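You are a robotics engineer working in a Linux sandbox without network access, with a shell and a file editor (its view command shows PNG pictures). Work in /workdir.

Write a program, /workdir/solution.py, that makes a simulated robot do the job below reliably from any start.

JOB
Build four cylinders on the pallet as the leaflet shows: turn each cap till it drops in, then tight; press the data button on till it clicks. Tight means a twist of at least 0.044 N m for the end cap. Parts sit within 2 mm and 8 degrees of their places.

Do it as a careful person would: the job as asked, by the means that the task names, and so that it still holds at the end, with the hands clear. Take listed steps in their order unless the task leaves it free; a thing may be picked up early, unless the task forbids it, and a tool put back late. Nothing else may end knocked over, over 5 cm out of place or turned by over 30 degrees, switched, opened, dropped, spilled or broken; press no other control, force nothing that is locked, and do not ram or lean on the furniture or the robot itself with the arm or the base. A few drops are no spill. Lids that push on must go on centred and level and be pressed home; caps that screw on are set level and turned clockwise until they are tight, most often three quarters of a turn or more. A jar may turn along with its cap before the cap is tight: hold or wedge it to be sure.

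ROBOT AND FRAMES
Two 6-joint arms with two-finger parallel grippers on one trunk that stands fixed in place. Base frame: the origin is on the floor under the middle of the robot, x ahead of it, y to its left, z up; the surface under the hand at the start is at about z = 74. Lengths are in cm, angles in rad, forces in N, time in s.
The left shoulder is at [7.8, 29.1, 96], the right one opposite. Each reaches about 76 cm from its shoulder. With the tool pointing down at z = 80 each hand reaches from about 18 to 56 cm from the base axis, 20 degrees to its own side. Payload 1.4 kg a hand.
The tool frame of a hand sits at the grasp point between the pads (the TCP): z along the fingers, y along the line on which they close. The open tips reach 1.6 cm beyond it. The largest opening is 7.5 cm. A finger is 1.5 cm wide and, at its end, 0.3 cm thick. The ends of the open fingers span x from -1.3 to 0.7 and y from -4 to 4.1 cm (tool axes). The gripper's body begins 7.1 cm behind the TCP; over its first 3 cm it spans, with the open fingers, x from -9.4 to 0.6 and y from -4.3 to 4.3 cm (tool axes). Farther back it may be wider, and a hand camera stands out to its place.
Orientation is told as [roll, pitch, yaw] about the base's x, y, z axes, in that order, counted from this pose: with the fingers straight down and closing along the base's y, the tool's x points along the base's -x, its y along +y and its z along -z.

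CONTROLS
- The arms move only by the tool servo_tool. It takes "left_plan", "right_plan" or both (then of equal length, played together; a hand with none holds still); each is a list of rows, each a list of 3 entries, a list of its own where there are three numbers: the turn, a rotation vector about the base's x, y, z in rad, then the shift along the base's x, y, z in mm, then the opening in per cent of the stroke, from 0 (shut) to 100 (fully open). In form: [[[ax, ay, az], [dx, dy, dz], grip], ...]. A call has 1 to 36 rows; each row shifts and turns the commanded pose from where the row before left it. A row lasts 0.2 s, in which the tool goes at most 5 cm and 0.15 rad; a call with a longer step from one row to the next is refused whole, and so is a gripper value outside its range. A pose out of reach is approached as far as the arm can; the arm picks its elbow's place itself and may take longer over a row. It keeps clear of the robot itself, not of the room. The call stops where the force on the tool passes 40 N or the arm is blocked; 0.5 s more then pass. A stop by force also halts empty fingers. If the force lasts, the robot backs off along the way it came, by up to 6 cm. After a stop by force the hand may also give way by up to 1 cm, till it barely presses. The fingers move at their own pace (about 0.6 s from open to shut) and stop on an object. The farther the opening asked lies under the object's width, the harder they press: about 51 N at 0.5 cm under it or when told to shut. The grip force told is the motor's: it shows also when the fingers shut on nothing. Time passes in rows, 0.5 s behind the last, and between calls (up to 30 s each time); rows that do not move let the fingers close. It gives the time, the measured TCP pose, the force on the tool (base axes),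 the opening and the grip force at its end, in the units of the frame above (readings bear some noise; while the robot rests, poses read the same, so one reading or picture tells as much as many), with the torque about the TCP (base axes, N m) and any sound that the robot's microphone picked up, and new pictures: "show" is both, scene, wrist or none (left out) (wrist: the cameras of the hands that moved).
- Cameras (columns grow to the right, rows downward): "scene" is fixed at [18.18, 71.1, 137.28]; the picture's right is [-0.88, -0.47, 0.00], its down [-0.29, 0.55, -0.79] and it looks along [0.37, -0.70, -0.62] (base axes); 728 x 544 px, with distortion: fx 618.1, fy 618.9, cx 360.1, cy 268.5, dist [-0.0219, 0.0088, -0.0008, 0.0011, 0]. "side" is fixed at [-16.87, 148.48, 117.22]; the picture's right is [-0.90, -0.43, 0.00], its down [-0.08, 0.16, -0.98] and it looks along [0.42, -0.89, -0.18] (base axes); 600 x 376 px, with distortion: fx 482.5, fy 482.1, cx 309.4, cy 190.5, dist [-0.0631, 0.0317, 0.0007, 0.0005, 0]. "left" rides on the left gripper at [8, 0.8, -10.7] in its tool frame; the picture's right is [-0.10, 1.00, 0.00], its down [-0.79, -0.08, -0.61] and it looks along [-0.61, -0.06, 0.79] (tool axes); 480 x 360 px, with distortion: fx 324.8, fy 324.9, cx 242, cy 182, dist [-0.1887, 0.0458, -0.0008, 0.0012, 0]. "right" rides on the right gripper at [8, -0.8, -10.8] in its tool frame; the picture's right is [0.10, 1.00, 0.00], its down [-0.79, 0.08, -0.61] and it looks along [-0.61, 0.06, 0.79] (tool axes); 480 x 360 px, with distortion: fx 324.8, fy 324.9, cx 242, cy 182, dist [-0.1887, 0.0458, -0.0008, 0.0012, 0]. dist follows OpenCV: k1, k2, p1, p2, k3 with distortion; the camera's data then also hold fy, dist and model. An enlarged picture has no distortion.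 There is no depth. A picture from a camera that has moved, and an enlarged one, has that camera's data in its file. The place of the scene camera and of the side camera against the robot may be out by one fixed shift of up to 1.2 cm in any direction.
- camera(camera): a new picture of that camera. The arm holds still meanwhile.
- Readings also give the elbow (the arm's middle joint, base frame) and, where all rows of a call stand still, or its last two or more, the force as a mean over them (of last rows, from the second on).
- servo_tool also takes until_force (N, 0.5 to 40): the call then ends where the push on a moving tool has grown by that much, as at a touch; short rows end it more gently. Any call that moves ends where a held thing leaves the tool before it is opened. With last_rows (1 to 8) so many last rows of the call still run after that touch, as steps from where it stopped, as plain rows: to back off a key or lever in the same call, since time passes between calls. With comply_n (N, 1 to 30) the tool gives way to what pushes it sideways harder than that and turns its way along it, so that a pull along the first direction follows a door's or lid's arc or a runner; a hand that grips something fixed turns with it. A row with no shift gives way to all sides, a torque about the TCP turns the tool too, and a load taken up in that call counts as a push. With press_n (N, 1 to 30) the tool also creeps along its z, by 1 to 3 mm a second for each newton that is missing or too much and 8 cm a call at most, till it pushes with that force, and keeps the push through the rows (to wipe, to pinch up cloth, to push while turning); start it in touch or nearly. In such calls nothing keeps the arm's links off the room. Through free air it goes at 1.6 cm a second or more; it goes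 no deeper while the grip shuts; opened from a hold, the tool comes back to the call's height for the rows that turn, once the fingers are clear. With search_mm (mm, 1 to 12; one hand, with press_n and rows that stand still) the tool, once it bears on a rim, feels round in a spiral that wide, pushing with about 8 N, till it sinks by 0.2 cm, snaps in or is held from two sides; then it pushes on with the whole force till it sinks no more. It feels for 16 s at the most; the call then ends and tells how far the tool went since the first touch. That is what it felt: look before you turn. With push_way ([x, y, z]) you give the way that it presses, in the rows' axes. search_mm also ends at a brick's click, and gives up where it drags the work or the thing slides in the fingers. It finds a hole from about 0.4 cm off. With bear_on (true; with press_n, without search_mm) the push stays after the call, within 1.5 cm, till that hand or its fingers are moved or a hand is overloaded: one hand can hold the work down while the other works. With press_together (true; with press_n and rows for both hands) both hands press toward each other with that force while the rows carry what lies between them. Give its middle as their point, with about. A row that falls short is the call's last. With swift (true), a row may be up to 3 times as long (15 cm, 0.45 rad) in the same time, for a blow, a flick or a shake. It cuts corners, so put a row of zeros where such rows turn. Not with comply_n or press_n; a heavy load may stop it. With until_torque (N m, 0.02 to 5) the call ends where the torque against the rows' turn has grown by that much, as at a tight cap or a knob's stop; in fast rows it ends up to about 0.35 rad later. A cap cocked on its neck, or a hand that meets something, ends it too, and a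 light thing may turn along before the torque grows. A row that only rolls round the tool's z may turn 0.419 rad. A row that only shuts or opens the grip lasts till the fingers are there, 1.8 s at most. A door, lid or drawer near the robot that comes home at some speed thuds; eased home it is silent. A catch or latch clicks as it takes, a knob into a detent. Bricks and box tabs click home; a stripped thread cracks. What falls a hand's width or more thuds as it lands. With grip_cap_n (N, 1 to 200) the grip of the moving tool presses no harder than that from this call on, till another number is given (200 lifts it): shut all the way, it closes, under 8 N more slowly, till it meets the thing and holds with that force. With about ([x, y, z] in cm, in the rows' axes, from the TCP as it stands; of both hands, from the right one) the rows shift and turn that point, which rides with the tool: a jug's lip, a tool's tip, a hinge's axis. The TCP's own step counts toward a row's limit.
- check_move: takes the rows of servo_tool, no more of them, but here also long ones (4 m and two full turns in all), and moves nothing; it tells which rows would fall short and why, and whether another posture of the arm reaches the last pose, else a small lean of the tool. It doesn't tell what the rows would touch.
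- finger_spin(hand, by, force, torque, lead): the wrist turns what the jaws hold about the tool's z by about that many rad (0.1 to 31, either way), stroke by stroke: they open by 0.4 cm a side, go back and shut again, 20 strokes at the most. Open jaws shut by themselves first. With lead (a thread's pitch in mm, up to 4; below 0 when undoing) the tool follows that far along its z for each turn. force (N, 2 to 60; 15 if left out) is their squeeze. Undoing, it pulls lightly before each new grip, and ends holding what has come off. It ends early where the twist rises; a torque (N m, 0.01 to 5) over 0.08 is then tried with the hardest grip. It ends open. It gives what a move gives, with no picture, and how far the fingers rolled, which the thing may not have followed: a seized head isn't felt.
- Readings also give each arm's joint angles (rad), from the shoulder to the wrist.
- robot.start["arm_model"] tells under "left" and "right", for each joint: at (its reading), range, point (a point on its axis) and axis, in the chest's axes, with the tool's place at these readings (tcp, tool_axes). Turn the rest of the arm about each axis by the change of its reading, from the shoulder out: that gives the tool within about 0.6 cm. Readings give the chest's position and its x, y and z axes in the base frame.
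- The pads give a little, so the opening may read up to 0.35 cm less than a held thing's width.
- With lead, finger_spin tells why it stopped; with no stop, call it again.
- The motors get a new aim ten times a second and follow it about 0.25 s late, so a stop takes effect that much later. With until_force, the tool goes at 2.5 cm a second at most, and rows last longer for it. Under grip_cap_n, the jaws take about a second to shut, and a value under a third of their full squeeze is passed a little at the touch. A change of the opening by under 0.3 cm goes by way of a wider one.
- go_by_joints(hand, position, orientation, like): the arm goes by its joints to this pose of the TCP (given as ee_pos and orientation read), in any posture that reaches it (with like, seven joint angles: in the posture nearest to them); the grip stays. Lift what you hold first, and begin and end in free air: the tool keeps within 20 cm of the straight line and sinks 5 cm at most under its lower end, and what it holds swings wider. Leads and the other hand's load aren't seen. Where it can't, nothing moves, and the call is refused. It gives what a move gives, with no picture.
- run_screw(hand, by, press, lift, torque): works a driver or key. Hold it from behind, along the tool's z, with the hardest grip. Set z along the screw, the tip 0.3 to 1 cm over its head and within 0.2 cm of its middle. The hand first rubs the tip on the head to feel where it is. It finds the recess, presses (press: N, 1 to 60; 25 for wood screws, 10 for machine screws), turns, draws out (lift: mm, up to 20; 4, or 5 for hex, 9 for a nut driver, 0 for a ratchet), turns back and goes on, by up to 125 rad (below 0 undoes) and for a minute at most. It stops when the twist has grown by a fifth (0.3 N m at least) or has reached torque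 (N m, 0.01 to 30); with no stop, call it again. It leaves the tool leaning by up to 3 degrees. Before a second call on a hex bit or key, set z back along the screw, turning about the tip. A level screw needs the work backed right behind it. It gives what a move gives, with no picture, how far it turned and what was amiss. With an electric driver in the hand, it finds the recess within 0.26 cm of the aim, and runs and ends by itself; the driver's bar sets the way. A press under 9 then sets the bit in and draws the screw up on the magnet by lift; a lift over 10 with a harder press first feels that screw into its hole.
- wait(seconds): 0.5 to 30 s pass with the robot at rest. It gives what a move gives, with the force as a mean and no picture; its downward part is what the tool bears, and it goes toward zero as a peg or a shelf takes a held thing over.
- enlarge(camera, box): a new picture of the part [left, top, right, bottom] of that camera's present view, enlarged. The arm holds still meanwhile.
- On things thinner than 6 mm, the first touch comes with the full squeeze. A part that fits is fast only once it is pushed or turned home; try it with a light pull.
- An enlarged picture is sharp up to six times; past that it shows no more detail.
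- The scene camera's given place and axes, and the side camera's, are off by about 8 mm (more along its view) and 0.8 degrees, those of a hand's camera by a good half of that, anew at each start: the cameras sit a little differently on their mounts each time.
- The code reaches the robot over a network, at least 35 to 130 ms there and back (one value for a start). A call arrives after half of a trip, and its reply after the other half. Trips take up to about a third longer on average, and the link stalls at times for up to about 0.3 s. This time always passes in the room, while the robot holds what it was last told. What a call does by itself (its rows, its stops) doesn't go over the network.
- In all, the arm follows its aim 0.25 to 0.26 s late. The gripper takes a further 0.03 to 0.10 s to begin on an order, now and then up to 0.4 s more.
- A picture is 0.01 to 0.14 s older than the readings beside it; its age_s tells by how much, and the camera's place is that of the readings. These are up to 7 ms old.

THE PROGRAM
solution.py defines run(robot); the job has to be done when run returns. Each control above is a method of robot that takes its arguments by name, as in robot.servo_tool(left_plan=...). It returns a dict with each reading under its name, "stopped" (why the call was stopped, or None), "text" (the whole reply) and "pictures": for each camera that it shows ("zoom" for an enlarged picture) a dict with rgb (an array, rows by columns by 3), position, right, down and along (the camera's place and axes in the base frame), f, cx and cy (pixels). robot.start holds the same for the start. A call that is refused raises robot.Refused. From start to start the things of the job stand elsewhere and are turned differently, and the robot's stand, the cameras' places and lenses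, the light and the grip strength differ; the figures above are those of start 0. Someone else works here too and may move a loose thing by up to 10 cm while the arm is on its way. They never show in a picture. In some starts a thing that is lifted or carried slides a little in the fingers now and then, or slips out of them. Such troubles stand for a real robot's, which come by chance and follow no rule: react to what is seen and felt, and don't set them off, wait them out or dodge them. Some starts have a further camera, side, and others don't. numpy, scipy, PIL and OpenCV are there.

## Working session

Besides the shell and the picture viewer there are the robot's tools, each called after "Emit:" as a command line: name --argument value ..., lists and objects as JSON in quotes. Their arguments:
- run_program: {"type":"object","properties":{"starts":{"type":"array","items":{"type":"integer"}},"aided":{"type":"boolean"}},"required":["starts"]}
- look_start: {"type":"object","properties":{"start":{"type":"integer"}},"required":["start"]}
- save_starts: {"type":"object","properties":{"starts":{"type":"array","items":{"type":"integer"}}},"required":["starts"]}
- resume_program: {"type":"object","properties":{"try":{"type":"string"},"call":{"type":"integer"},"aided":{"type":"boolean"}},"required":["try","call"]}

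Start 0 reads:
t: 0.0
left_ee_pos: [29.85, 14.91, 100.64]
left_orientation: [-0.01, 0.0, 0.0]
left_force: [-0.4, 0.2, -0.3]
left_wrist_torque: [-0.01, 0.01, -0.05]
left_grip_width: 7.5
left_grasp_force: 0.2
left_joint angles: [0.485, 0.183, 0.0, 1.52, 1.433, 1.562, 0.485]
left_elbow: [11.99, 26.81, 121.99]
right_ee_pos: [27.73, -43.86, 97.33]
right_orientation: [-0.019, 0.005, -0.002]
right_force: [-0.1, 0.7, -0.6]
right_wrist_torque: [-0.02, -0.01, -0.02]
right_grip_width: 7.5
right_grasp_force: 0.1
right_joint angles: [-0.478, 0.086, 0.0, 1.763, 1.288, 1.59, -0.475]
right_elbow: [9.8, -32.0, 122.32]
chest position: [0.02, 0.01, 96.0]
chest axes: [[1.0, -0.0002, 0.0], [0.0002, 1.0, 0.0], [0.0, 0.0, 1.0]]
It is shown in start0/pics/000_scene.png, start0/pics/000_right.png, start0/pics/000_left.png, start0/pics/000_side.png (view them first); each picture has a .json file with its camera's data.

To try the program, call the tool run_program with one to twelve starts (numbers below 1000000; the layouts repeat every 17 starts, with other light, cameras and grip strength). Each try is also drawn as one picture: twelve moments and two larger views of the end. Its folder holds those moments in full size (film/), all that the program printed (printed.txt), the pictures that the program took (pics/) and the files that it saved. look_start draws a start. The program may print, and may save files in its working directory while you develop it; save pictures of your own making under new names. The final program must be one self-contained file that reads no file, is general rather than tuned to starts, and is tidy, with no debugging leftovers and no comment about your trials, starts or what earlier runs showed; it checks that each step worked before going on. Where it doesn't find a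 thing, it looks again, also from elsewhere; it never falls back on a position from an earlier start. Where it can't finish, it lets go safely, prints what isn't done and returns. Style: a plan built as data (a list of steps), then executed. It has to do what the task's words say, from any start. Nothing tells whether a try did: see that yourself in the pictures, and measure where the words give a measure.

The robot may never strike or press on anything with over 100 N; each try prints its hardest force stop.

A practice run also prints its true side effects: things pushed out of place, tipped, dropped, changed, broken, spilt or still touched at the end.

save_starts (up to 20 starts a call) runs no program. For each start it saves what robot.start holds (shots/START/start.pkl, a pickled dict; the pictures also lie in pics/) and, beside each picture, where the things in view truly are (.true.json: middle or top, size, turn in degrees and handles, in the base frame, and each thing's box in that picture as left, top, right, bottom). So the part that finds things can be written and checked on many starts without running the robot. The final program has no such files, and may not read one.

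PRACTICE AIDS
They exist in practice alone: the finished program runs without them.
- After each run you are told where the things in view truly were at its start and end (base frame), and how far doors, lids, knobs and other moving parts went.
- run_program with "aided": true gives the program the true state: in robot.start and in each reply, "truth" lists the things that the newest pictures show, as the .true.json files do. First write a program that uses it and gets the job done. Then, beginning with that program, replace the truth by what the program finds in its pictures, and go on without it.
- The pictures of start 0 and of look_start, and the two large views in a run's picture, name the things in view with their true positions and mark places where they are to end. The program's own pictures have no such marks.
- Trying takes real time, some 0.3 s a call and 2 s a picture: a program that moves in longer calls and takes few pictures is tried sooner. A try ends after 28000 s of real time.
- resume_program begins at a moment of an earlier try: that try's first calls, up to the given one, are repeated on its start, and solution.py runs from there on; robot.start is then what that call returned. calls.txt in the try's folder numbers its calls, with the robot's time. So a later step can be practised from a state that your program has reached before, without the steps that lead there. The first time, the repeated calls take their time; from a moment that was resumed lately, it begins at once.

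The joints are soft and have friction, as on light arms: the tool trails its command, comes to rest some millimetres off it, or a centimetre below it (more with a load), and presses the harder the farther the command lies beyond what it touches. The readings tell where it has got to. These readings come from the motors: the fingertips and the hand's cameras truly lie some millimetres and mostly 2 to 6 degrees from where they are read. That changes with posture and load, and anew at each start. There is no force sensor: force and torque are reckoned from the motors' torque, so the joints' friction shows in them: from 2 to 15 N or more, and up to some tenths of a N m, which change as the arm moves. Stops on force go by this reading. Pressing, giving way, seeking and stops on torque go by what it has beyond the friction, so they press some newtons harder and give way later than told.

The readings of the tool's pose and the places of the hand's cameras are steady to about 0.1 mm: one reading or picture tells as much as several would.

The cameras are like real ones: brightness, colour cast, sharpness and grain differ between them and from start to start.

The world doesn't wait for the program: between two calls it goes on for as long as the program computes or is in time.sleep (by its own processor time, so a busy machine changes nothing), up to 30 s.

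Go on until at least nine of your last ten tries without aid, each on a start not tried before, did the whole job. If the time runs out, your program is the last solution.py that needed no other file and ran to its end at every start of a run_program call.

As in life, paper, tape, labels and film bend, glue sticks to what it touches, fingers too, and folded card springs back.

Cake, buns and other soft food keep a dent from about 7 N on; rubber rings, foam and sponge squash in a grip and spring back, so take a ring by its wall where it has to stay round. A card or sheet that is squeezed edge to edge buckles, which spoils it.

```bash
cd /workdir; ls -laR . | head -60; cat start0/pics/*.json; nproc; python3 -c "import cv2,scipy,numpy;print(cv2.__version__,scipy.__version__,numpy.__version__)"
```

```text
.:
total 16
drwxr-xr-x  4 agent agent 4096 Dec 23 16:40 .
drwxr-xr-x 22 root  root  4096 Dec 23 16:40 ..
drwxr-xr-x  2 agent agent 4096 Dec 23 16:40 pics
drwxr-xr-x  3 agent agent 4096 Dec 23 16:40 start0

./pics:
total 8
drwxr-xr-x 2 agent agent 4096 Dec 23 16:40 .
drwxr-xr-x 4 agent agent 4096 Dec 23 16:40 ..

./start0:
total 12
drwxr-xr-x 3 agent agent 4096 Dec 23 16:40 .
drwxr-xr-x 4 agent agent 4096 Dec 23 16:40 ..
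drwxr-xr-x 2 agent agent 4096 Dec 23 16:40 pics

./start0/pics:
total 1444
drwxr-xr-x 2 agent agent   4096 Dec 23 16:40 .
drwxr-xr-x 3 agent agent   4096 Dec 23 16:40 ..
-rw-r--r-- 1 agent agent    276 Jan  1  1970 000_left.json
-rw-r--r-- 1 agent agent 284457 Jan  1  1970 000_left.png
-rw-r--r-- 1 agent agent    276 Jan  1  1970 000_right.json
-rw-r--r-- 1 agent agent 226789 Jan  1  1970 000_right.png
-rw-r--r-- 1 agent agent    273 Jan  1  1970 000_scene.json
-rw-r--r-- 1 agent agent 653293 Jan  1  1970 000_scene.png
-rw-r--r-- 1 agent agent    277 Jan  1  1970 000_side.json
-rw-r--r-- 1 agent agent 281259 Jan  1  1970 000_side.png
{"position": [21.8, 15.84, 111.56], "right": [0.0978, 0.9952, -0.0091], "down": [0.7868, -0.0717, 0.6129], "along": [0.6093, -0.0672, -0.7901], "f": 324.8, "cx": 242.0, "cy": 182.0, "fy": 324.9, "dist": [-0.1887, 0.0458, -0.0008, 0.0012, 0], "model": "radial", "age_s": 0.031}{"position": [19.88, -44.45, 108.16], "right": [-0.0953, 0.9953, -0.0168], "down": [0.7901, 0.0859, 0.607], "along": [0.6056, 0.0446, -0.7945], "f": 324.8, "cx": 242.0, "cy": 182.0, "fy": 324.9, "dist": [-0.1887, 0.0458, -0.0008, 0.0012, 0], "model": "radial", "age_s": 0.053}{"position": [18.18, 71.1, 137.28], "right": [-0.8843, -0.4669, 0.0], "down": [-0.2886, 0.5467, -0.786], "along": [0.3669, -0.6951, -0.6182], "f": 618.1, "cx": 360.1, "cy": 268.5, "fy": 618.9, "dist": [-0.0219, 0.0088, -0.0008, 0.0011, 0], "model": "radial", "age_s": 0.05}{"position": [-16.87, 148.48, 117.22], "right": [-0.9034, -0.4288, 0.0], "down": [-0.0775, 0.1633, -0.9835], "along": [0.4217, -0.8885, -0.1808], "f": 482.5, "cx": 309.4, "cy": 190.5, "fy": 482.1, "dist": [-0.0631, 0.0317, 0.0007, 0.0005, 0], "model": "radial", "age_s": 0.022}2
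4.12.0 1.16.1 2.3.5
```

View /workdir/start0/pics/000_scene.png

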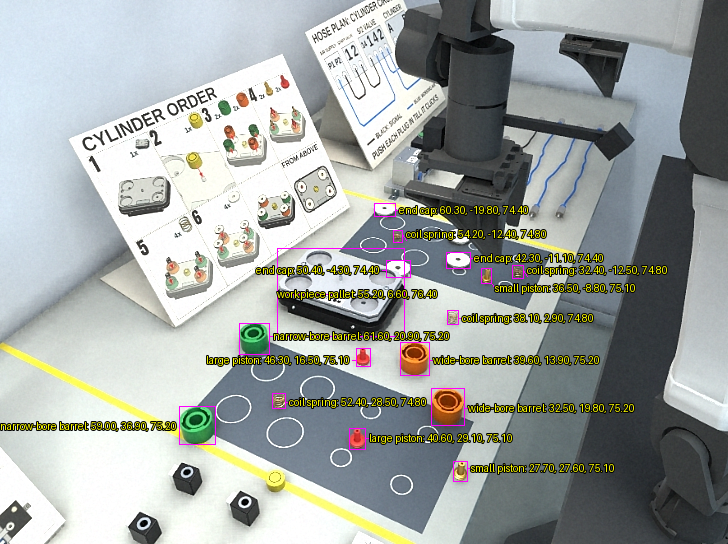

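View /workdir/start0/pics/000_right.png

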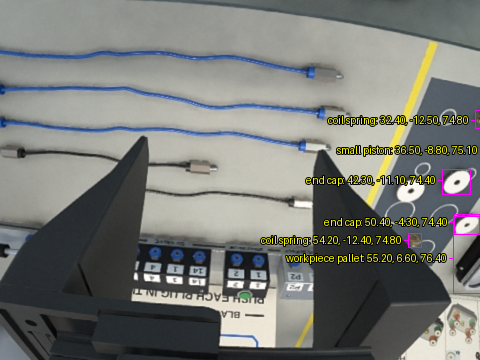

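View /workdir/start0/pics/000_left.png

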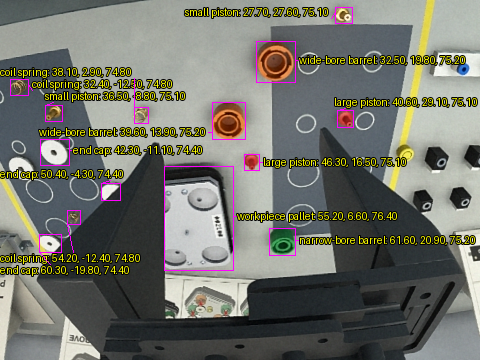

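View /workdir/start0/pics/000_side.png

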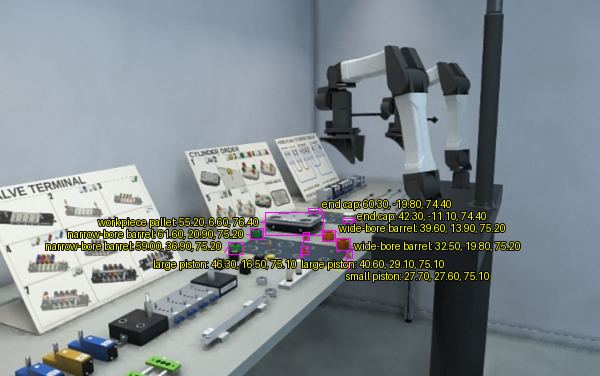

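Emit:
save_starts --starts '[0,1,2,3,4,5,6,7,8,9,10,11,12,13,14,15,16]'

```text
shots/0: start.pkl, pics/000_scene.true.json, pics/000_right.true.json, pics/000_left.true.json, pics/000_side.true.json
shots/1: start.pkl, pics/000_scene.true.json, pics/000_right.true.json, pics/000_left.true.json, pics/000_side.true.json
shots/2: start.pkl, pics/000_scene.true.json, pics/000_right.true.json, pics/000_left.true.json, pics/000_side.true.json
shots/3: start.pkl, pics/000_scene.true.json, pics/000_right.true.json, pics/000_left.true.json, pics/000_side.true.json
shots/4: start.pkl, pics/000_scene.true.json, pics/000_right.true.json, pics/000_left.true.json, pics/000_side.true.json
shots/5: start.pkl, pics/000_scene.true.json, pics/000_right.true.json, pics/000_left.true.json, pics/000_side.true.json
shots/6: start.pkl, pics/000_scene.true.json, pics/000_right.true.json, pics/000_left.true.json, pics/000_side.true.json
shots/7: start.pkl, pics/000_scene.true.json, pics/000_right.true.json, pics/000_left.true.json, pics/000_side.true.json
shots/8: start.pkl, pics/000_scene.true.json, pics/000_right.true.json, pics/000_left.true.json, pics/000_side.true.json
shots/9: start.pkl, pics/000_scene.true.json, pics/000_right.true.json, pics/000_left.true.json, pics/000_side.true.json
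shots/10: start.pkl, pics/000_scene.true.json, pics/000_right.true.json, pics/000_left.true.json, pics/000_side.true.json
shots/11: start.pkl, pics/000_scene.true.json, pics/000_right.true.json, pics/000_left.true.json, pics/000_side.true.json
shots/12: start.pkl, pics/000_scene.true.json, pics/000_right.true.json, pics/000_left.true.json, pics/000_side.true.json
shots/13: start.pkl, pics/000_scene.true.json, pics/000_right.true.json, pics/000_left.true.json, pics/000_side.true.json
shots/14: start.pkl, pics/000_scene.true.json, pics/000_right.true.json, pics/000_left.true.json, pics/000_side.true.json
shots/15: start.pkl, pics/000_scene.true.json, pics/000_right.true.json, pics/000_left.true.json, pics/000_side.true.json
shots/16: start.pkl, pics/000_scene.true.json, pics/000_right.true.json, pics/000_left.true.json, pics/000_side.true.json
```

```bash
cd /workdir; ls -R shots | head -40; ls pics | head
```

```text
shots:
0
1
10
11
12
13
14
15
16
2
3
4
5
6
7
8
9

shots/0:
pics
start.pkl

shots/0/pics:
000_left.json
000_left.png
000_left.true.json
000_right.json
000_right.png
000_right.true.json
000_scene.json
000_scene.png
000_scene.true.json
000_side.json
000_side.png
000_side.true.json

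shots/1:
pics
start.pkl
```

```bash
cd /workdir; cat shots/0/pics/000_scene.true.json | python3 -m json.tool --compact | sed 's/},{/},\n{/g'; python3 -c "
import pickle
d=pickle.load(open('shots/0/start.pkl','rb'))
for k,v in d.items():
    if k=='pictures':
        for c,p in v.items(): print(c,{a:(b if a!='rgb' else b.shape) for a,b in p.items()})
    else: print(k,repr(v))
"
```

```text
{"time_s":0.0,"things":[{"name":"workpiece pallet","centre":[55.2,6.6,76.4],"size":[12.2,17.8,4.9],"yaw":92.0,"tilt":0,"foot_top_z":[74.0,78.9],"box":[277,248,404,336]},
{"name":"wide-bore barrel","centre":[32.5,19.8,75.2],"size":[4.0,4.0,2.5],"yaw":-121.0,"tilt":0,"foot_top_z":[74.0,76.5],"box":[431,388,464,425]},
{"name":"large piston","centre":[40.6,29.1,75.1],"size":[2.0,2.0,2.2],"yaw":-40.0,"tilt":0,"foot_top_z":[74.0,76.2],"box":[349,428,365,449]},
{"name":"coil spring","centre":[52.4,28.5,74.8],"size":[1.5,1.5,1.6],"yaw":38.0,"tilt":0,"foot_top_z":[74.0,75.6],"box":[272,393,285,408]},
{"name":"narrow-bore barrel","centre":[59.0,36.9,75.2],"size":[4.0,4.0,2.5],"yaw":-32.0,"tilt":0,"foot_top_z":[74.0,76.5],"box":[179,406,215,444]},
{"name":"small piston","centre":[36.5,-8.8,75.1],"size":[1.6,1.6,2.2],"yaw":-24.0,"tilt":0,"foot_top_z":[74.0,76.2],"box":[481,268,491,283]},
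{"name":"coil spring","centre":[32.4,-12.5,74.8],"size":[1.5,1.5,1.6],"yaw":-18.0,"tilt":0,"foot_top_z":[74.0,75.6],"box":[512,265,523,278]},
{"name":"wide-bore barrel","centre":[39.6,13.9,75.2],"size":[4.0,4.0,2.5],"yaw":171.0,"tilt":0,"foot_top_z":[74.0,76.5],"box":[400,342,429,375]},
{"name":"large piston","centre":[46.3,16.5,75.1],"size":[2.0,2.0,2.2],"yaw":153.0,"tilt":0,"foot_top_z":[74.0,76.2],"box":[356,348,370,366]},
{"name":"coil spring","centre":[38.1,2.9,74.8],"size":[1.5,1.5,1.6],"yaw":24.0,"tilt":0,"foot_top_z":[74.0,75.6],"box":[447,310,458,324]},
{"name":"narrow-bore barrel","centre":[61.6,20.9,75.2],"size":[4.0,4.0,2.5],"yaw":63.0,"tilt":0,"foot_top_z":[74.0,76.5],"box":[239,323,269,354]},
{"name":"small piston","centre":[27.7,27.6,75.1],"size":[1.6,1.6,2.2],"yaw":104.0,"tilt":0,"foot_top_z":[74.0,76.2],"box":[453,461,467,481]},
{"name":"coil spring","centre":[54.2,-12.4,74.8],"size":[1.5,1.5,1.6],"yaw":-50.0,"tilt":0,"foot_top_z":[74.0,75.6],"box":[393,230,402,242]},
{"name":"end cap","centre":[60.3,-19.8,74.4],"size":[4.0,4.0,0.8],"yaw":6.0,"tilt":0,"foot_top_z":[74.0,74.8],"box":[374,203,395,216]},
{"name":"end cap","centre":[50.4,-4.3,74.4],"size":[4.0,4.0,0.8],"yaw":40.0,"tilt":0,"foot_top_z":[74.0,74.8],"box":[386,260,410,277]},
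{"name":"end cap","centre":[42.3,-11.1,74.4],"size":[4.0,4.0,0.8],"yaw":-89.0,"tilt":0,"foot_top_z":[74.0,74.8],"box":[446,252,470,268]}]}
stopped None
text 't: 0.0\nleft_ee_pos: [29.85, 14.91, 100.64]\nleft_orientation: [-0.01, 0.0, 0.0]\nleft_force: [-0.4, 0.2, -0.3]\nleft_wrist_torque: [-0.01, 0.01, -0.05]\nleft_grip_width: 7.5\nleft_grasp_force: 0.2\nleft_joint angles: [0.485, 0.183, 0.0, 1.52, 1.433, 1.562, 0.485]\nleft_elbow: [11.99, 26.81, 121.99]\nright_ee_pos: [27.73, -43.86, 97.33]\nright_orientation: [-0.019, 0.005, -0.002]\nright_force: [-0.1, 0.7, -0.6]\nright_wrist_torque: [-0.02, -0.01, -0.02]\nright_grip_width: 7.5\nright_grasp_force: 0.1\nright_joint angles: [-0.478, 0.086, 0.0, 1.763, 1.288, 1.59, -0.475]\nright_elbow: [9.8, -32.0, 122.32]\nchest position: [0.02, 0.01, 96.0]\nchest axes: [[1.0, -0.0002, 0.0], [0.0002, 1.0, 0.0], [0.0, 0.0, 1.0]]'
t 0.0
left_ee_pos [29.85, 14.91, 100.64]
left_orientation [-0.01, 0.0, 0.0]
left_force [-0.4, 0.2, -0.3]
left_wrist_torque [-0.01, 0.01, -0.05]
left_grip_width 7.5
left_grasp_force 0.2
left_joint angles [0.485, 0.183, 0.0, 1.52, 1.433, 1.562, 0.485]
left_elbow [11.99, 26.81, 121.99]
right_ee_pos [27.73, -43.86, 97.33]
right_orientation [-0.019, 0.005, -0.002]
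right_force [-0.1, 0.7, -0.6]
right_wrist_torque [-0.02, -0.01, -0.02]
right_grip_width 7.5
right_grasp_force 0.1
right_joint angles [-0.478, 0.086, 0.0, 1.763, 1.288, 1.59, -0.475]
right_elbow [9.8, -32.0, 122.32]
chest position [0.02, 0.01, 96.0]
chest axes [[1.0, -0.0002, 0.0], [0.0002, 1.0, 0.0], [0.0, 0.0, 1.0]]
scene {'position': array([ 18.18,  71.1 , 137.28]), 'right': array([-0.8843, -0.4669,  0.    ]), 'down': array([-0.2886,  0.5467, -0.786 ]), 'along': array([ 0.3669, -0.6951, -0.6182]), 'f': 618.1, 'cx': 360.1, 'cy': 268.5, 'fy': 618.9, 'dist': array([-0.0219,  0.0088, -0.0008,  0.0011,  0.    ]), 'model': 'radial', 'age_s': 0.05, 'rgb': (544, 728, 3)}
right {'position': array([ 19.88, -44.45, 108.16]), 'right': array([-0.0953,  0.9953, -0.0168]), 'down': array([0.7901, 0.0859, 0.607 ]), 'along': array([ 0.6056,  0.0446, -0.7945]), 'f': 324.8, 'cx': 242.0, 'cy': 182.0, 'fy': 324.9, 'dist': array([-0.1887,  0.0458, -0.0008,  0.0012,  0.    ]), 'model': 'radial', 'age_s': 0.053, 'rgb': (360, 480, 3)}
left {'position': array([ 21.8 ,  15.84, 111.56]), 'right': array([ 0.0978,  0.9952, -0.0091]), 'down': array([ 0.7868, -0.0717,  0.6129]), 'along': array([ 0.6093, -0.0672, -0.7901]), 'f': 324.8, 'cx': 242.0, 'cy': 182.0, 'fy': 324.9, 'dist': array([-0.1887,  0.0458, -0.0008,  0.0012,  0.    ]), 'model': 'radial', 'age_s': 0.031, 'rgb': (360, 480, 3)}
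side {'position': array([-16.87, 148.48, 117.22]), 'right': array([-0.9034, -0.4288,  0.    ]), 'down': array([-0.0775,  0.1633, -0.9835]), 'along': array([ 0.4217, -0.8885, -0.1808]), 'f': 482.5, 'cx': 309.4, 'cy': 190.5, 'fy': 482.1, 'dist': array([-0.0631,  0.0317,  0.0007,  0.0005,  0.    ]), 'model': 'radial', 'age_s': 0.022, 'rgb': (376, 600, 3)}
arm_model {'left': {'at': [0.48485, 0.18274, 0.0, 1.52036, 1.43326, 1.56172, 0.48538], 'range': [[-2.58309, 3.01942], [-1.53589, 2.05949], [0.0, 0.0], [0.03491, 3.05433], [-1.53589, 1.53589], [0.03491, 3.10669], [-2.05949, 2.05949]], 'point': [[6.0, 30.0, -4.09], [7.77, 29.07, 0.0], [7.77, 29.07, 0.0], [12.01, 26.83, 25.96], [34.2, 15.14, 28.68], [37.73, 13.28, 21.3], [34.24, 15.09, 17.75]], 'axis': [[0.0, 0.0, -1.0], [0.4661, 0.8847, 0.0], [0.0, 0.0, 0.0], [0.4661, 0.8847, 0.0], [0.4661, 0.8847, 0.0], [0.8847, -0.4661, 0.0053], [-0.0005, 0.0105, 0.9999]], 'slides': [False, False, False, False, False, False, False], 'tcp': [29.84, 14.95, 4.65], 'tool_axes': [[-1.0, -0.0004, -0.0005], [-0.0004, 0.9999, -0.0105], [0.0005, -0.0105, -0.9999]]}, 'right': {'at': [-0.47735, 0.08639, 0.0, 1.76348, 1.2877, 1.58999, -0.47543], 'range': [[-2.58309, 3.01942], [-1.53589, 2.05949], [0.0, 0.0], [0.03491, 3.05433], [-1.53589, 1.53589], [0.03491, 3.10669], [-2.05949, 2.05949]], 'point': [[6.0, -30.0, -4.09], [7.78, -30.92, 0.0], [7.78, -30.92, 0.0], [9.8, -31.96, 26.3], [32.19, -43.54, 25.32], [35.72, -45.38, 17.94], [32.19, -43.63, 14.39]], 'axis': [[0.0, 0.0, 1.0], [0.4595, 0.8882, 0.0], [0.0, 0.0, 0.0], [0.4595, 0.8882, 0.0], [0.4595, 0.8882, 0.0], [-0.8882, 0.4595, -0.0042], [-0.0051, -0.0189, -0.9998]], 'slides': [False, False, False, False, False, False, False], 'tcp': [27.73, -43.87, 1.32], 'tool_axes': [[-1.0, 0.002, 0.0051], [0.0019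, 0.9998, -0.0189], [-0.0051, -0.0189, -0.9998]]}}
```

```bash
cd /workdir; mkdir -p view; python3 -c "
import cv2,numpy as np
ims=[cv2.imread(f'shots/{i}/pics/000_scene.png') for i in range(17)]
for k in range(0,16,4):
    cv2.imwrite(f'view/sc{k}.png',np.vstack([np.hstack(ims[k:k+2]),np.hstack(ims[k+2:k+4])]))
"
```

```text
(no output)
```

View /workdir/view/sc0.png

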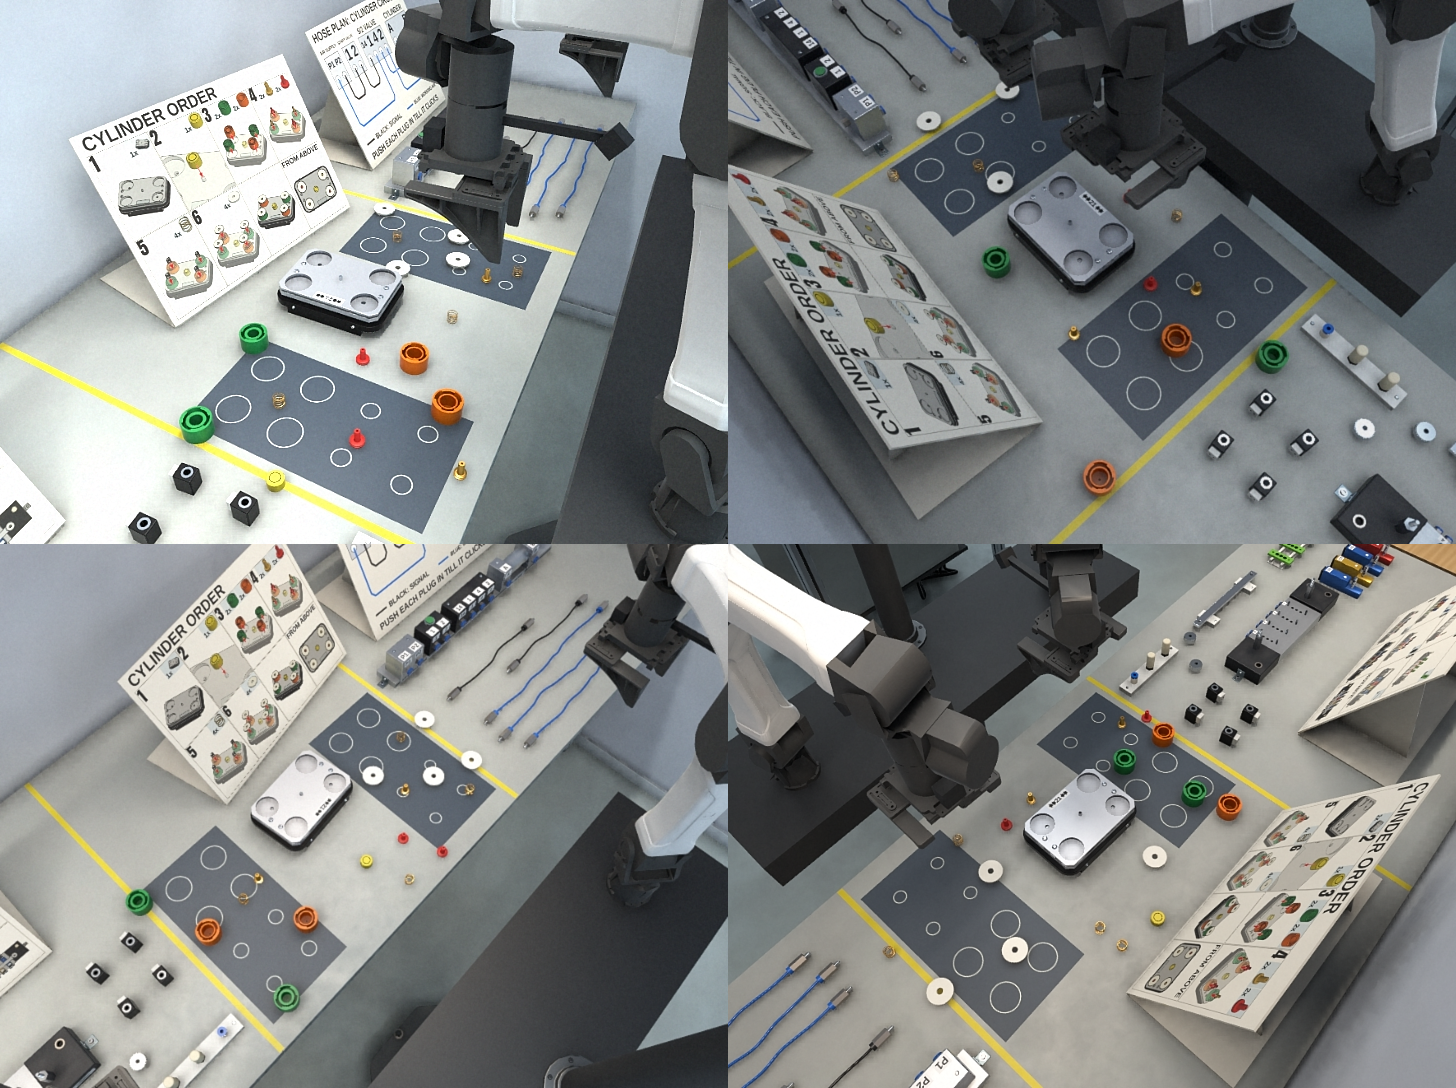

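View /workdir/view/sc4.png

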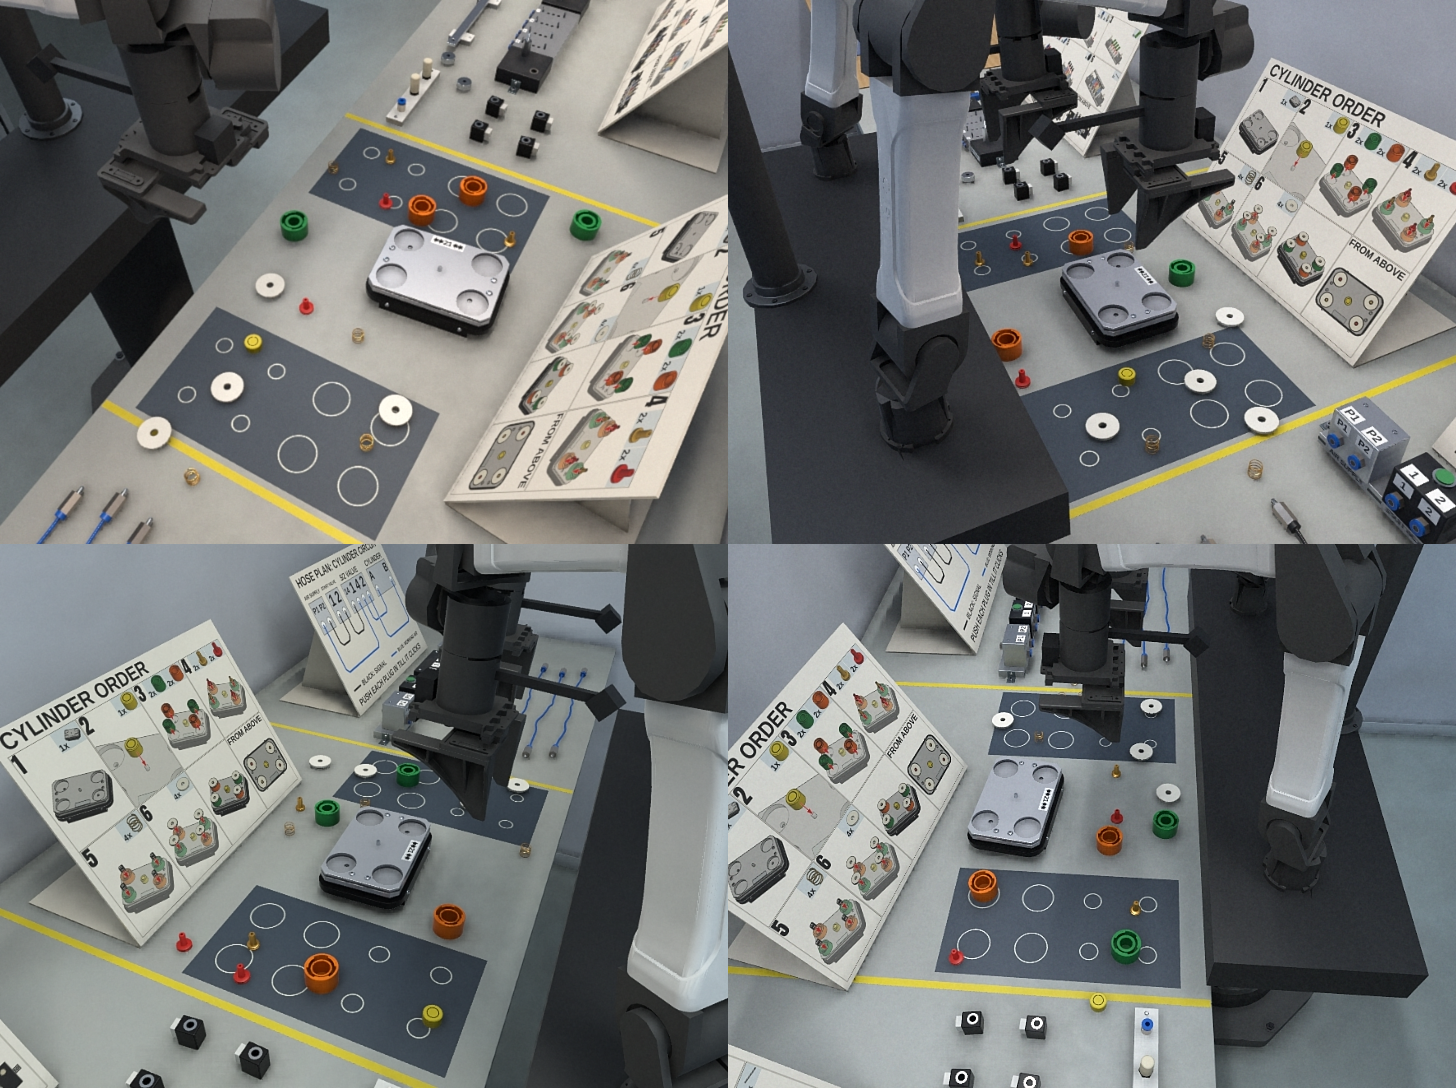

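View /workdir/view/sc8.png

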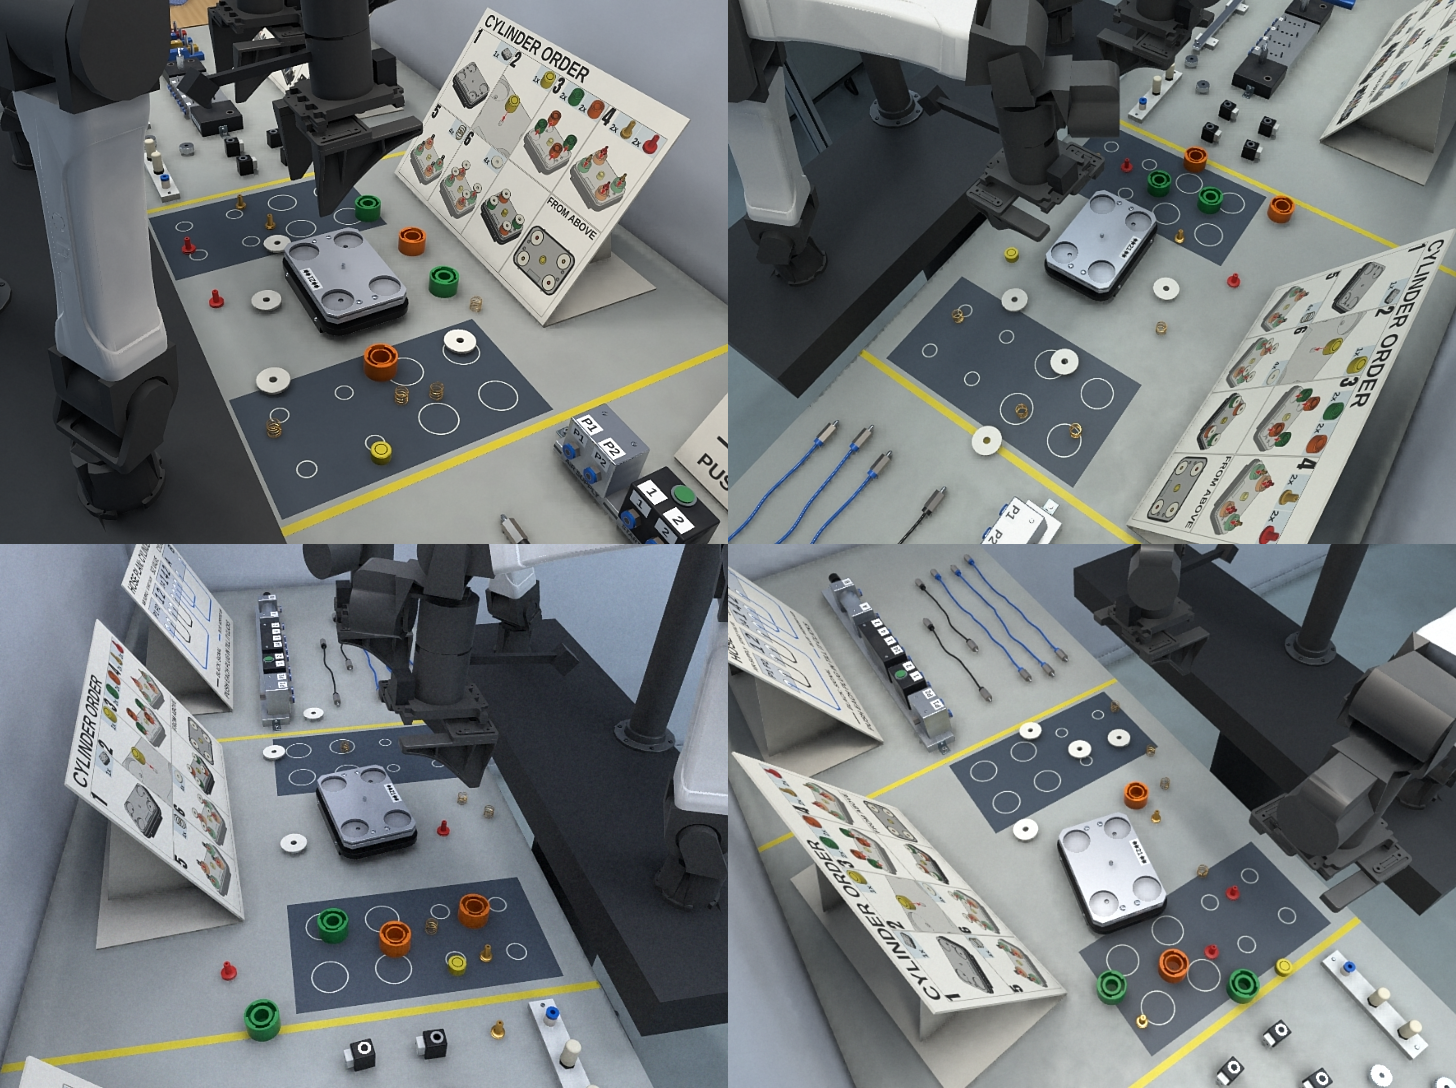

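View /workdir/view/sc12.png

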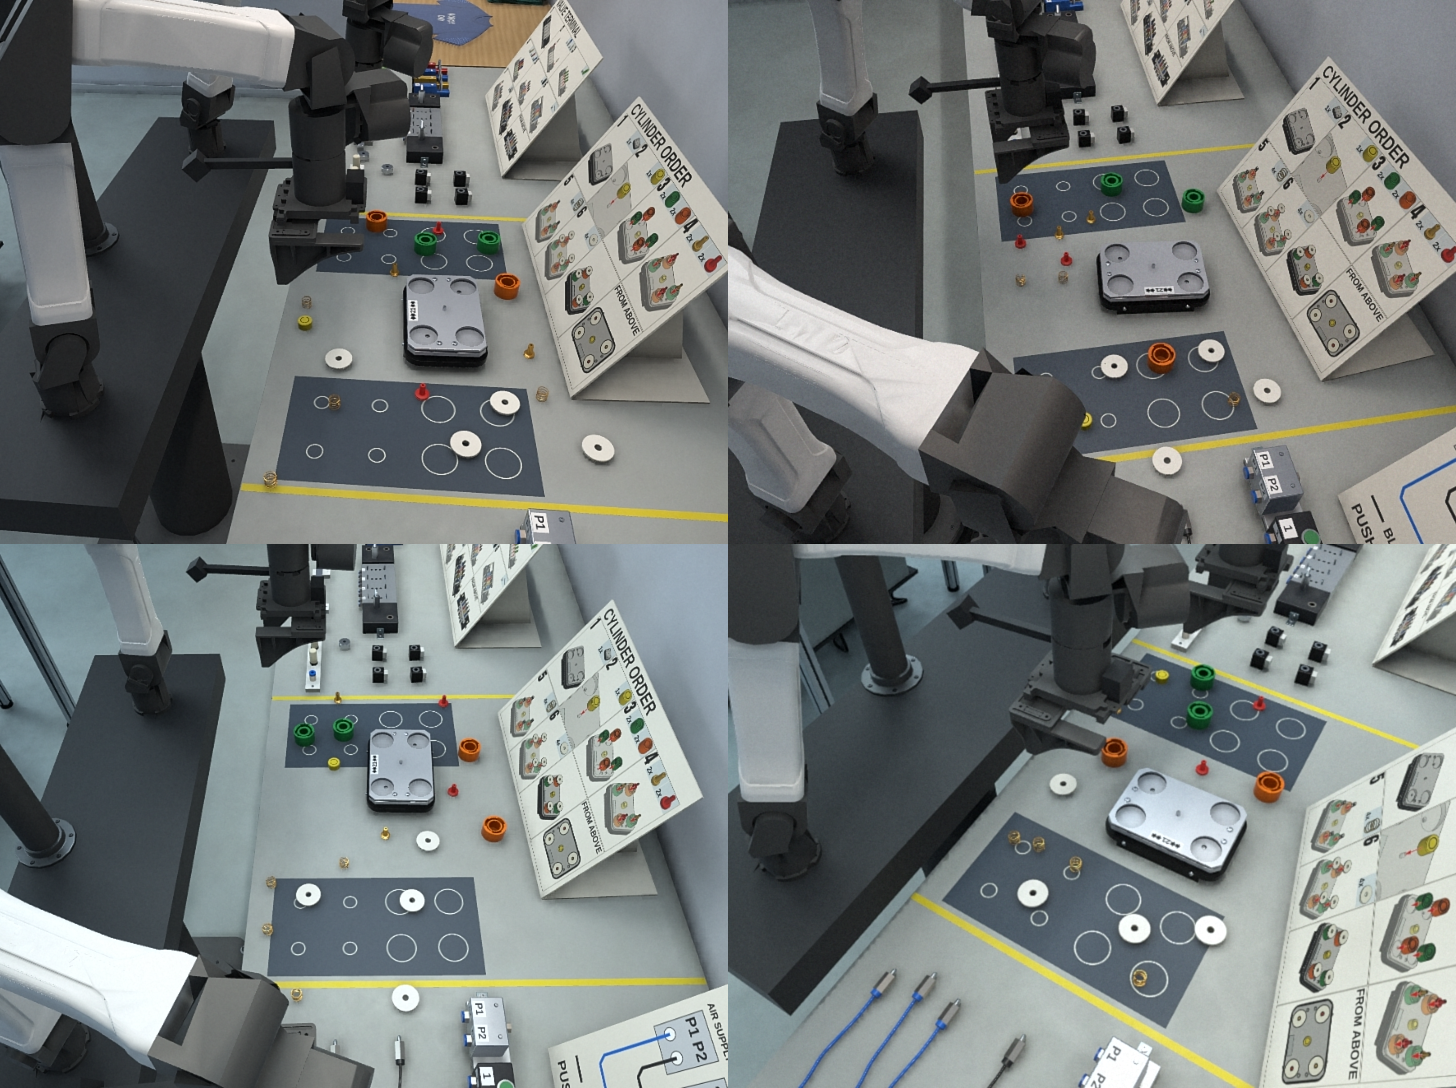

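```bash
cd /workdir; python3 -c "
import json,glob,pickle,collections
import numpy as np
for s in range(17):
    d=pickle.load(open(f'shots/{s}/start.pkl','rb'))
    T={}
    for f in glob.glob(f'shots/{s}/pics/*.true.json'):
        for t in json.load(open(f))['things']:
            T[(t['name'],tuple(t['centre']))]=t
    c=collections.Counter(k[0] for k in T)
    p=[t for t in T.values() if 'pallet' in t['name']][0]
    P=np.array([t['centre'] for t in T.values() if 'pallet' not in t['name']])
    print(s,p['centre'],p['yaw'],p['foot_top_z'],len(T),'x',P[:,0].min(),P[:,0].max(),'y',P[:,1].min(),P[:,1].max(),d['left_ee_pos'],d['right_ee_pos'],d['chest position'],d['pictures']['scene']['position'],list(d['pictures']))
    if s<1:print(c)
    names=set(c)
    print('   ',dict(c))
"
```

```text
0 [55.2, 6.6, 76.4] 92.0 [74.0, 78.9] 16 x 27.7 61.6 y -19.8 36.9 [29.85, 14.91, 100.64] [27.73, -43.86, 97.33] [0.02, 0.01, 96.0] [ 18.18  71.1  137.28] ['scene', 'right', 'left', 'side']
Counter({'coil spring': 4, 'end cap': 3, 'wide-bore barrel': 2, 'large piston': 2, 'narrow-bore barrel': 2, 'small piston': 2, 'workpiece pallet': 1})
    {'workpiece pallet': 1, 'wide-bore barrel': 2, 'large piston': 2, 'coil spring': 4, 'narrow-bore barrel': 2, 'small piston': 2, 'end cap': 3}
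1 [38.8, 2.5, 76.4] 180.0 [74.0, 78.9] 16 x 24.4 59.3 y -29.7 35.1 [32.05, 10.85, 97.39] [31.97, -9.45, 97.4] [0.01, 0.01, 96.0] [ 70.96  42.46 158.54] ['scene', 'right', 'left', 'side']
    {'workpiece pallet': 1, 'wide-bore barrel': 2, 'large piston': 2, 'coil spring': 4, 'narrow-bore barrel': 2, 'small piston': 2, 'end cap': 3}
2 [58.0, -9.3, 76.4] -174.0 [74.0, 78.9] 16 x 33.0 64.7 y -38.9 23.3 [28.3, 42.89, 99.2] [23.3, -49.49, 102.23] [-0.01, 0.01, 95.99] [ 14.72  23.65 179.15] ['scene', 'right', 'left', 'side']
    {'workpiece pallet': 1, 'wide-bore barrel': 2, 'large piston': 2, 'coil spring': 4, 'narrow-bore barrel': 2, 'small piston': 2, 'end cap': 3}
3 [41.6, -3.3, 76.4] 178.0 [74.0, 78.9] 16 x 28.1 60.4 y -39.0 22.7 [26.53, 6.38, 97.48] [32.17, -22.82, 97.41] [-0.01, 0.01, 95.99] [ 74.38 -38.95 161.21] ['scene', 'right', 'left', 'side']
    {'workpiece pallet': 1, 'wide-bore barrel': 2, 'large piston': 2, 'coil spring': 4, 'narrow-bore barrel': 2, 'small piston': 2, 'end cap': 3}
4 [53.7, 7.3, 76.4] 96.0 [74.0, 78.9] 16 x 29.8 68.4 y -30.3 27.1 [25.97, 46.19, 102.28] [30.68, -13.18, 101.45] [0.01, 0.01, 96.0] [ 71.55 -46.04 150.56] ['scene', 'right', 'left', 'side']
    {'workpiece pallet': 1, 'wide-bore barrel': 2, 'large piston': 2, 'coil spring': 4, 'narrow-bore barrel': 2, 'small piston': 2, 'end cap': 3}
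5 [38.3, -8.9, 76.4] 0.0 [74.0, 78.9] 16 x 20.5 53.6 y -41.7 13.0 [27.02, 4.57, 97.53] [33.0, -21.61, 97.51] [0.0, 0.0, 96.01] [  3.52 -78.18 134.77] ['scene', 'right', 'left', 'side']
    {'workpiece pallet': 1, 'wide-bore barrel': 2, 'large piston': 2, 'coil spring': 4, 'narrow-bore barrel': 2, 'small piston': 2, 'end cap': 3}
6 [42.9, -1.1, 76.4] -177.0 [74.0, 78.9] 16 x 24.0 63.3 y -30.1 24.1 [26.43, 6.89, 97.48] [29.72, -15.16, 97.43] [-0.0, -0.0, 96.01] [ 17.46  61.5  131.64] ['scene', 'right', 'left', 'side']
    {'workpiece pallet': 1, 'wide-bore barrel': 2, 'large piston': 2, 'coil spring': 4, 'narrow-bore barrel': 2, 'small piston': 2, 'end cap': 3}
7 [44.4, 13.4, 76.4] 173.0 [74.0, 78.9] 16 x 20.2 49.2 y -20.0 39.4 [29.46, 15.35, 97.47] [26.57, -6.1, 97.52] [-0.01, -0.0, 96.0] [ 27.57  76.36 152.32] ['scene', 'right', 'left', 'side']
    {'workpiece pallet': 1, 'wide-bore barrel': 2, 'large piston': 2, 'coil spring': 4, 'narrow-bore barrel': 2, 'small piston': 2, 'end cap': 3}
8 [38.8, -2.5, 76.4] 180.0 [74.0, 78.9] 16 x 21.9 53.3 y -24.0 23.5 [30.53, 13.52, 99.61] [29.36, -15.45, 100.66] [0.0, 0.0, 96.0] [  7.96 -69.1  136.43] ['scene', 'right', 'left', 'side']
    {'workpiece pallet': 1, 'wide-bore barrel': 2, 'large piston': 2, 'coil spring': 4, 'narrow-bore barrel': 2, 'small piston': 2, 'end cap': 3}
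9 [34.6, 1.5, 76.4] 2.0 [74.0, 78.9] 16 x 23.4 55.1 y -32.9 26.3 [30.06, 14.43, 101.58] [30.7, -12.26, 97.52] [0.01, -0.02, 96.01] [ 65.25 -46.55 154.61] ['scene', 'right', 'left', 'side']
    {'workpiece pallet': 1, 'wide-bore barrel': 2, 'large piston': 2, 'coil spring': 4, 'narrow-bore barrel': 2, 'small piston': 2, 'end cap': 3}
10 [38.5, -1.0, 76.4] -171.0 [74.0, 78.9] 16 x 18.9 59.6 y -33.2 37.6 [29.34, 16.17, 97.42] [31.55, -10.37, 97.43] [0.01, 0.01, 96.0] [ 50.    72.94 139.41] ['scene', 'right', 'left', 'side']
    {'workpiece pallet': 1, 'wide-bore barrel': 2, 'large piston': 2, 'coil spring': 4, 'narrow-bore barrel': 2, 'small piston': 2, 'end cap': 3}
11 [46.2, 12.3, 76.4] 167.0 [74.0, 78.9] 16 x 24.9 56.2 y -20.1 36.4 [31.77, 33.94, 97.51] [26.74, -4.61, 97.46] [-0.01, -0.0, 96.01] [ 73.44  47.54 154.93] ['scene', 'right', 'left', 'side']
    {'workpiece pallet': 1, 'wide-bore barrel': 2, 'large piston': 2, 'coil spring': 4, 'narrow-bore barrel': 2, 'small piston': 2, 'end cap': 3}
12 [50.2, -3.4, 76.4] -178.0 [74.0, 78.9] 16 x 28.5 63.6 y -32.1 23.9 [30.29, 14.32, 96.68] [29.47, -15.86, 97.4] [0.01, -0.01, 96.0] [ 42.77 -74.35 141.41] ['scene', 'right', 'left', 'side']
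    {'workpiece pallet': 1, 'wide-bore barrel': 2, 'large piston': 2, 'coil spring': 4, 'narrow-bore barrel': 2, 'small piston': 2, 'end cap': 3}
13 [52.6, 6.5, 76.4] -96.0 [74.0, 78.9] 16 x 28.1 64.8 y -20.9 29.8 [30.18, 14.29, 97.51] [26.73, -45.69, 102.45] [-0.03, -0.01, 95.98] [ 30.47 -61.45 161.01] ['scene', 'right', 'left', 'side']
    {'workpiece pallet': 1, 'wide-bore barrel': 2, 'large piston': 2, 'coil spring': 4, 'narrow-bore barrel': 2, 'small piston': 2, 'end cap': 3}
14 [50.4, 21.9, 76.4] 178.0 [74.0, 78.9] 16 x 28.3 66.1 y -19.6 42.4 [28.56, 27.25, 101.06] [29.45, -40.55, 99.9] [0.01, 0.0, 96.01] [ 43.04 -51.92 164.9 ] ['scene', 'right', 'left', 'side']
    {'workpiece pallet': 1, 'wide-bore barrel': 2, 'large piston': 2, 'coil spring': 4, 'narrow-bore barrel': 2, 'small piston': 2, 'end cap': 3}
15 [40.3, 4.1, 76.4] -88.0 [74.0, 78.9] 16 x 18.3 51.1 y -17.9 34.3 [32.31, 22.32, 97.47] [26.71, -5.46, 97.51] [-0.0, 0.01, 96.01] [ 57.8  -47.62 150.27] ['scene', 'right', 'left', 'side']
    {'workpiece pallet': 1, 'wide-bore barrel': 2, 'large piston': 2, 'coil spring': 4, 'narrow-bore barrel': 2, 'small piston': 2, 'end cap': 3}
16 [48.8, -7.5, 76.4] 180.0 [74.0, 78.9] 16 x 29.2 72.0 y -37.4 28.2 [26.68, 5.57, 97.45] [32.33, -22.67, 97.44] [0.01, 0.01, 95.99] [ 42.76  70.36 143.59] ['scene', 'right', 'left', 'side']
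    {'workpiece pallet': 1, 'wide-bore barrel': 2, 'large piston': 2, 'coil spring': 4, 'narrow-bore barrel': 2, 'small piston': 2, 'end cap': 3}
```

```bash
cd /workdir; cat > solution.py <<'EOF'
import numpy as np, cv2
def run(robot):
    def z(n,box,cam='scene'):
        r=robot.enlarge(camera=cam,box=box)
        p=r['pictures']['zoom']
        print(n,p['rgb'].shape,{k:v for k,v in p.items() if k!='rgb'}, r['t'] if 't' in r else None)
        cv2.imwrite(n+'.png',p['rgb'][:,:,::-1])
        return r
    r=z('leaf',[60,50,360,330]); print(r['text']); print(r.keys())
    z('leaf1',[70,110,230,230])
    z('leaf2',[190,60,350,180])
    z('leaf3',[120,200,280,320])
    z('leaf4',[230,140,350,230])
    z('pal',[270,235,410,340])
    z('b1',[400,370,500,445])
    z('b2',[170,385,300,460])
    z('b3',[330,325,450,385])
    z('b4',[430,220,540,300])
    z('b5',[230,455,310,515])
EOF
```

```text
(no output)
```

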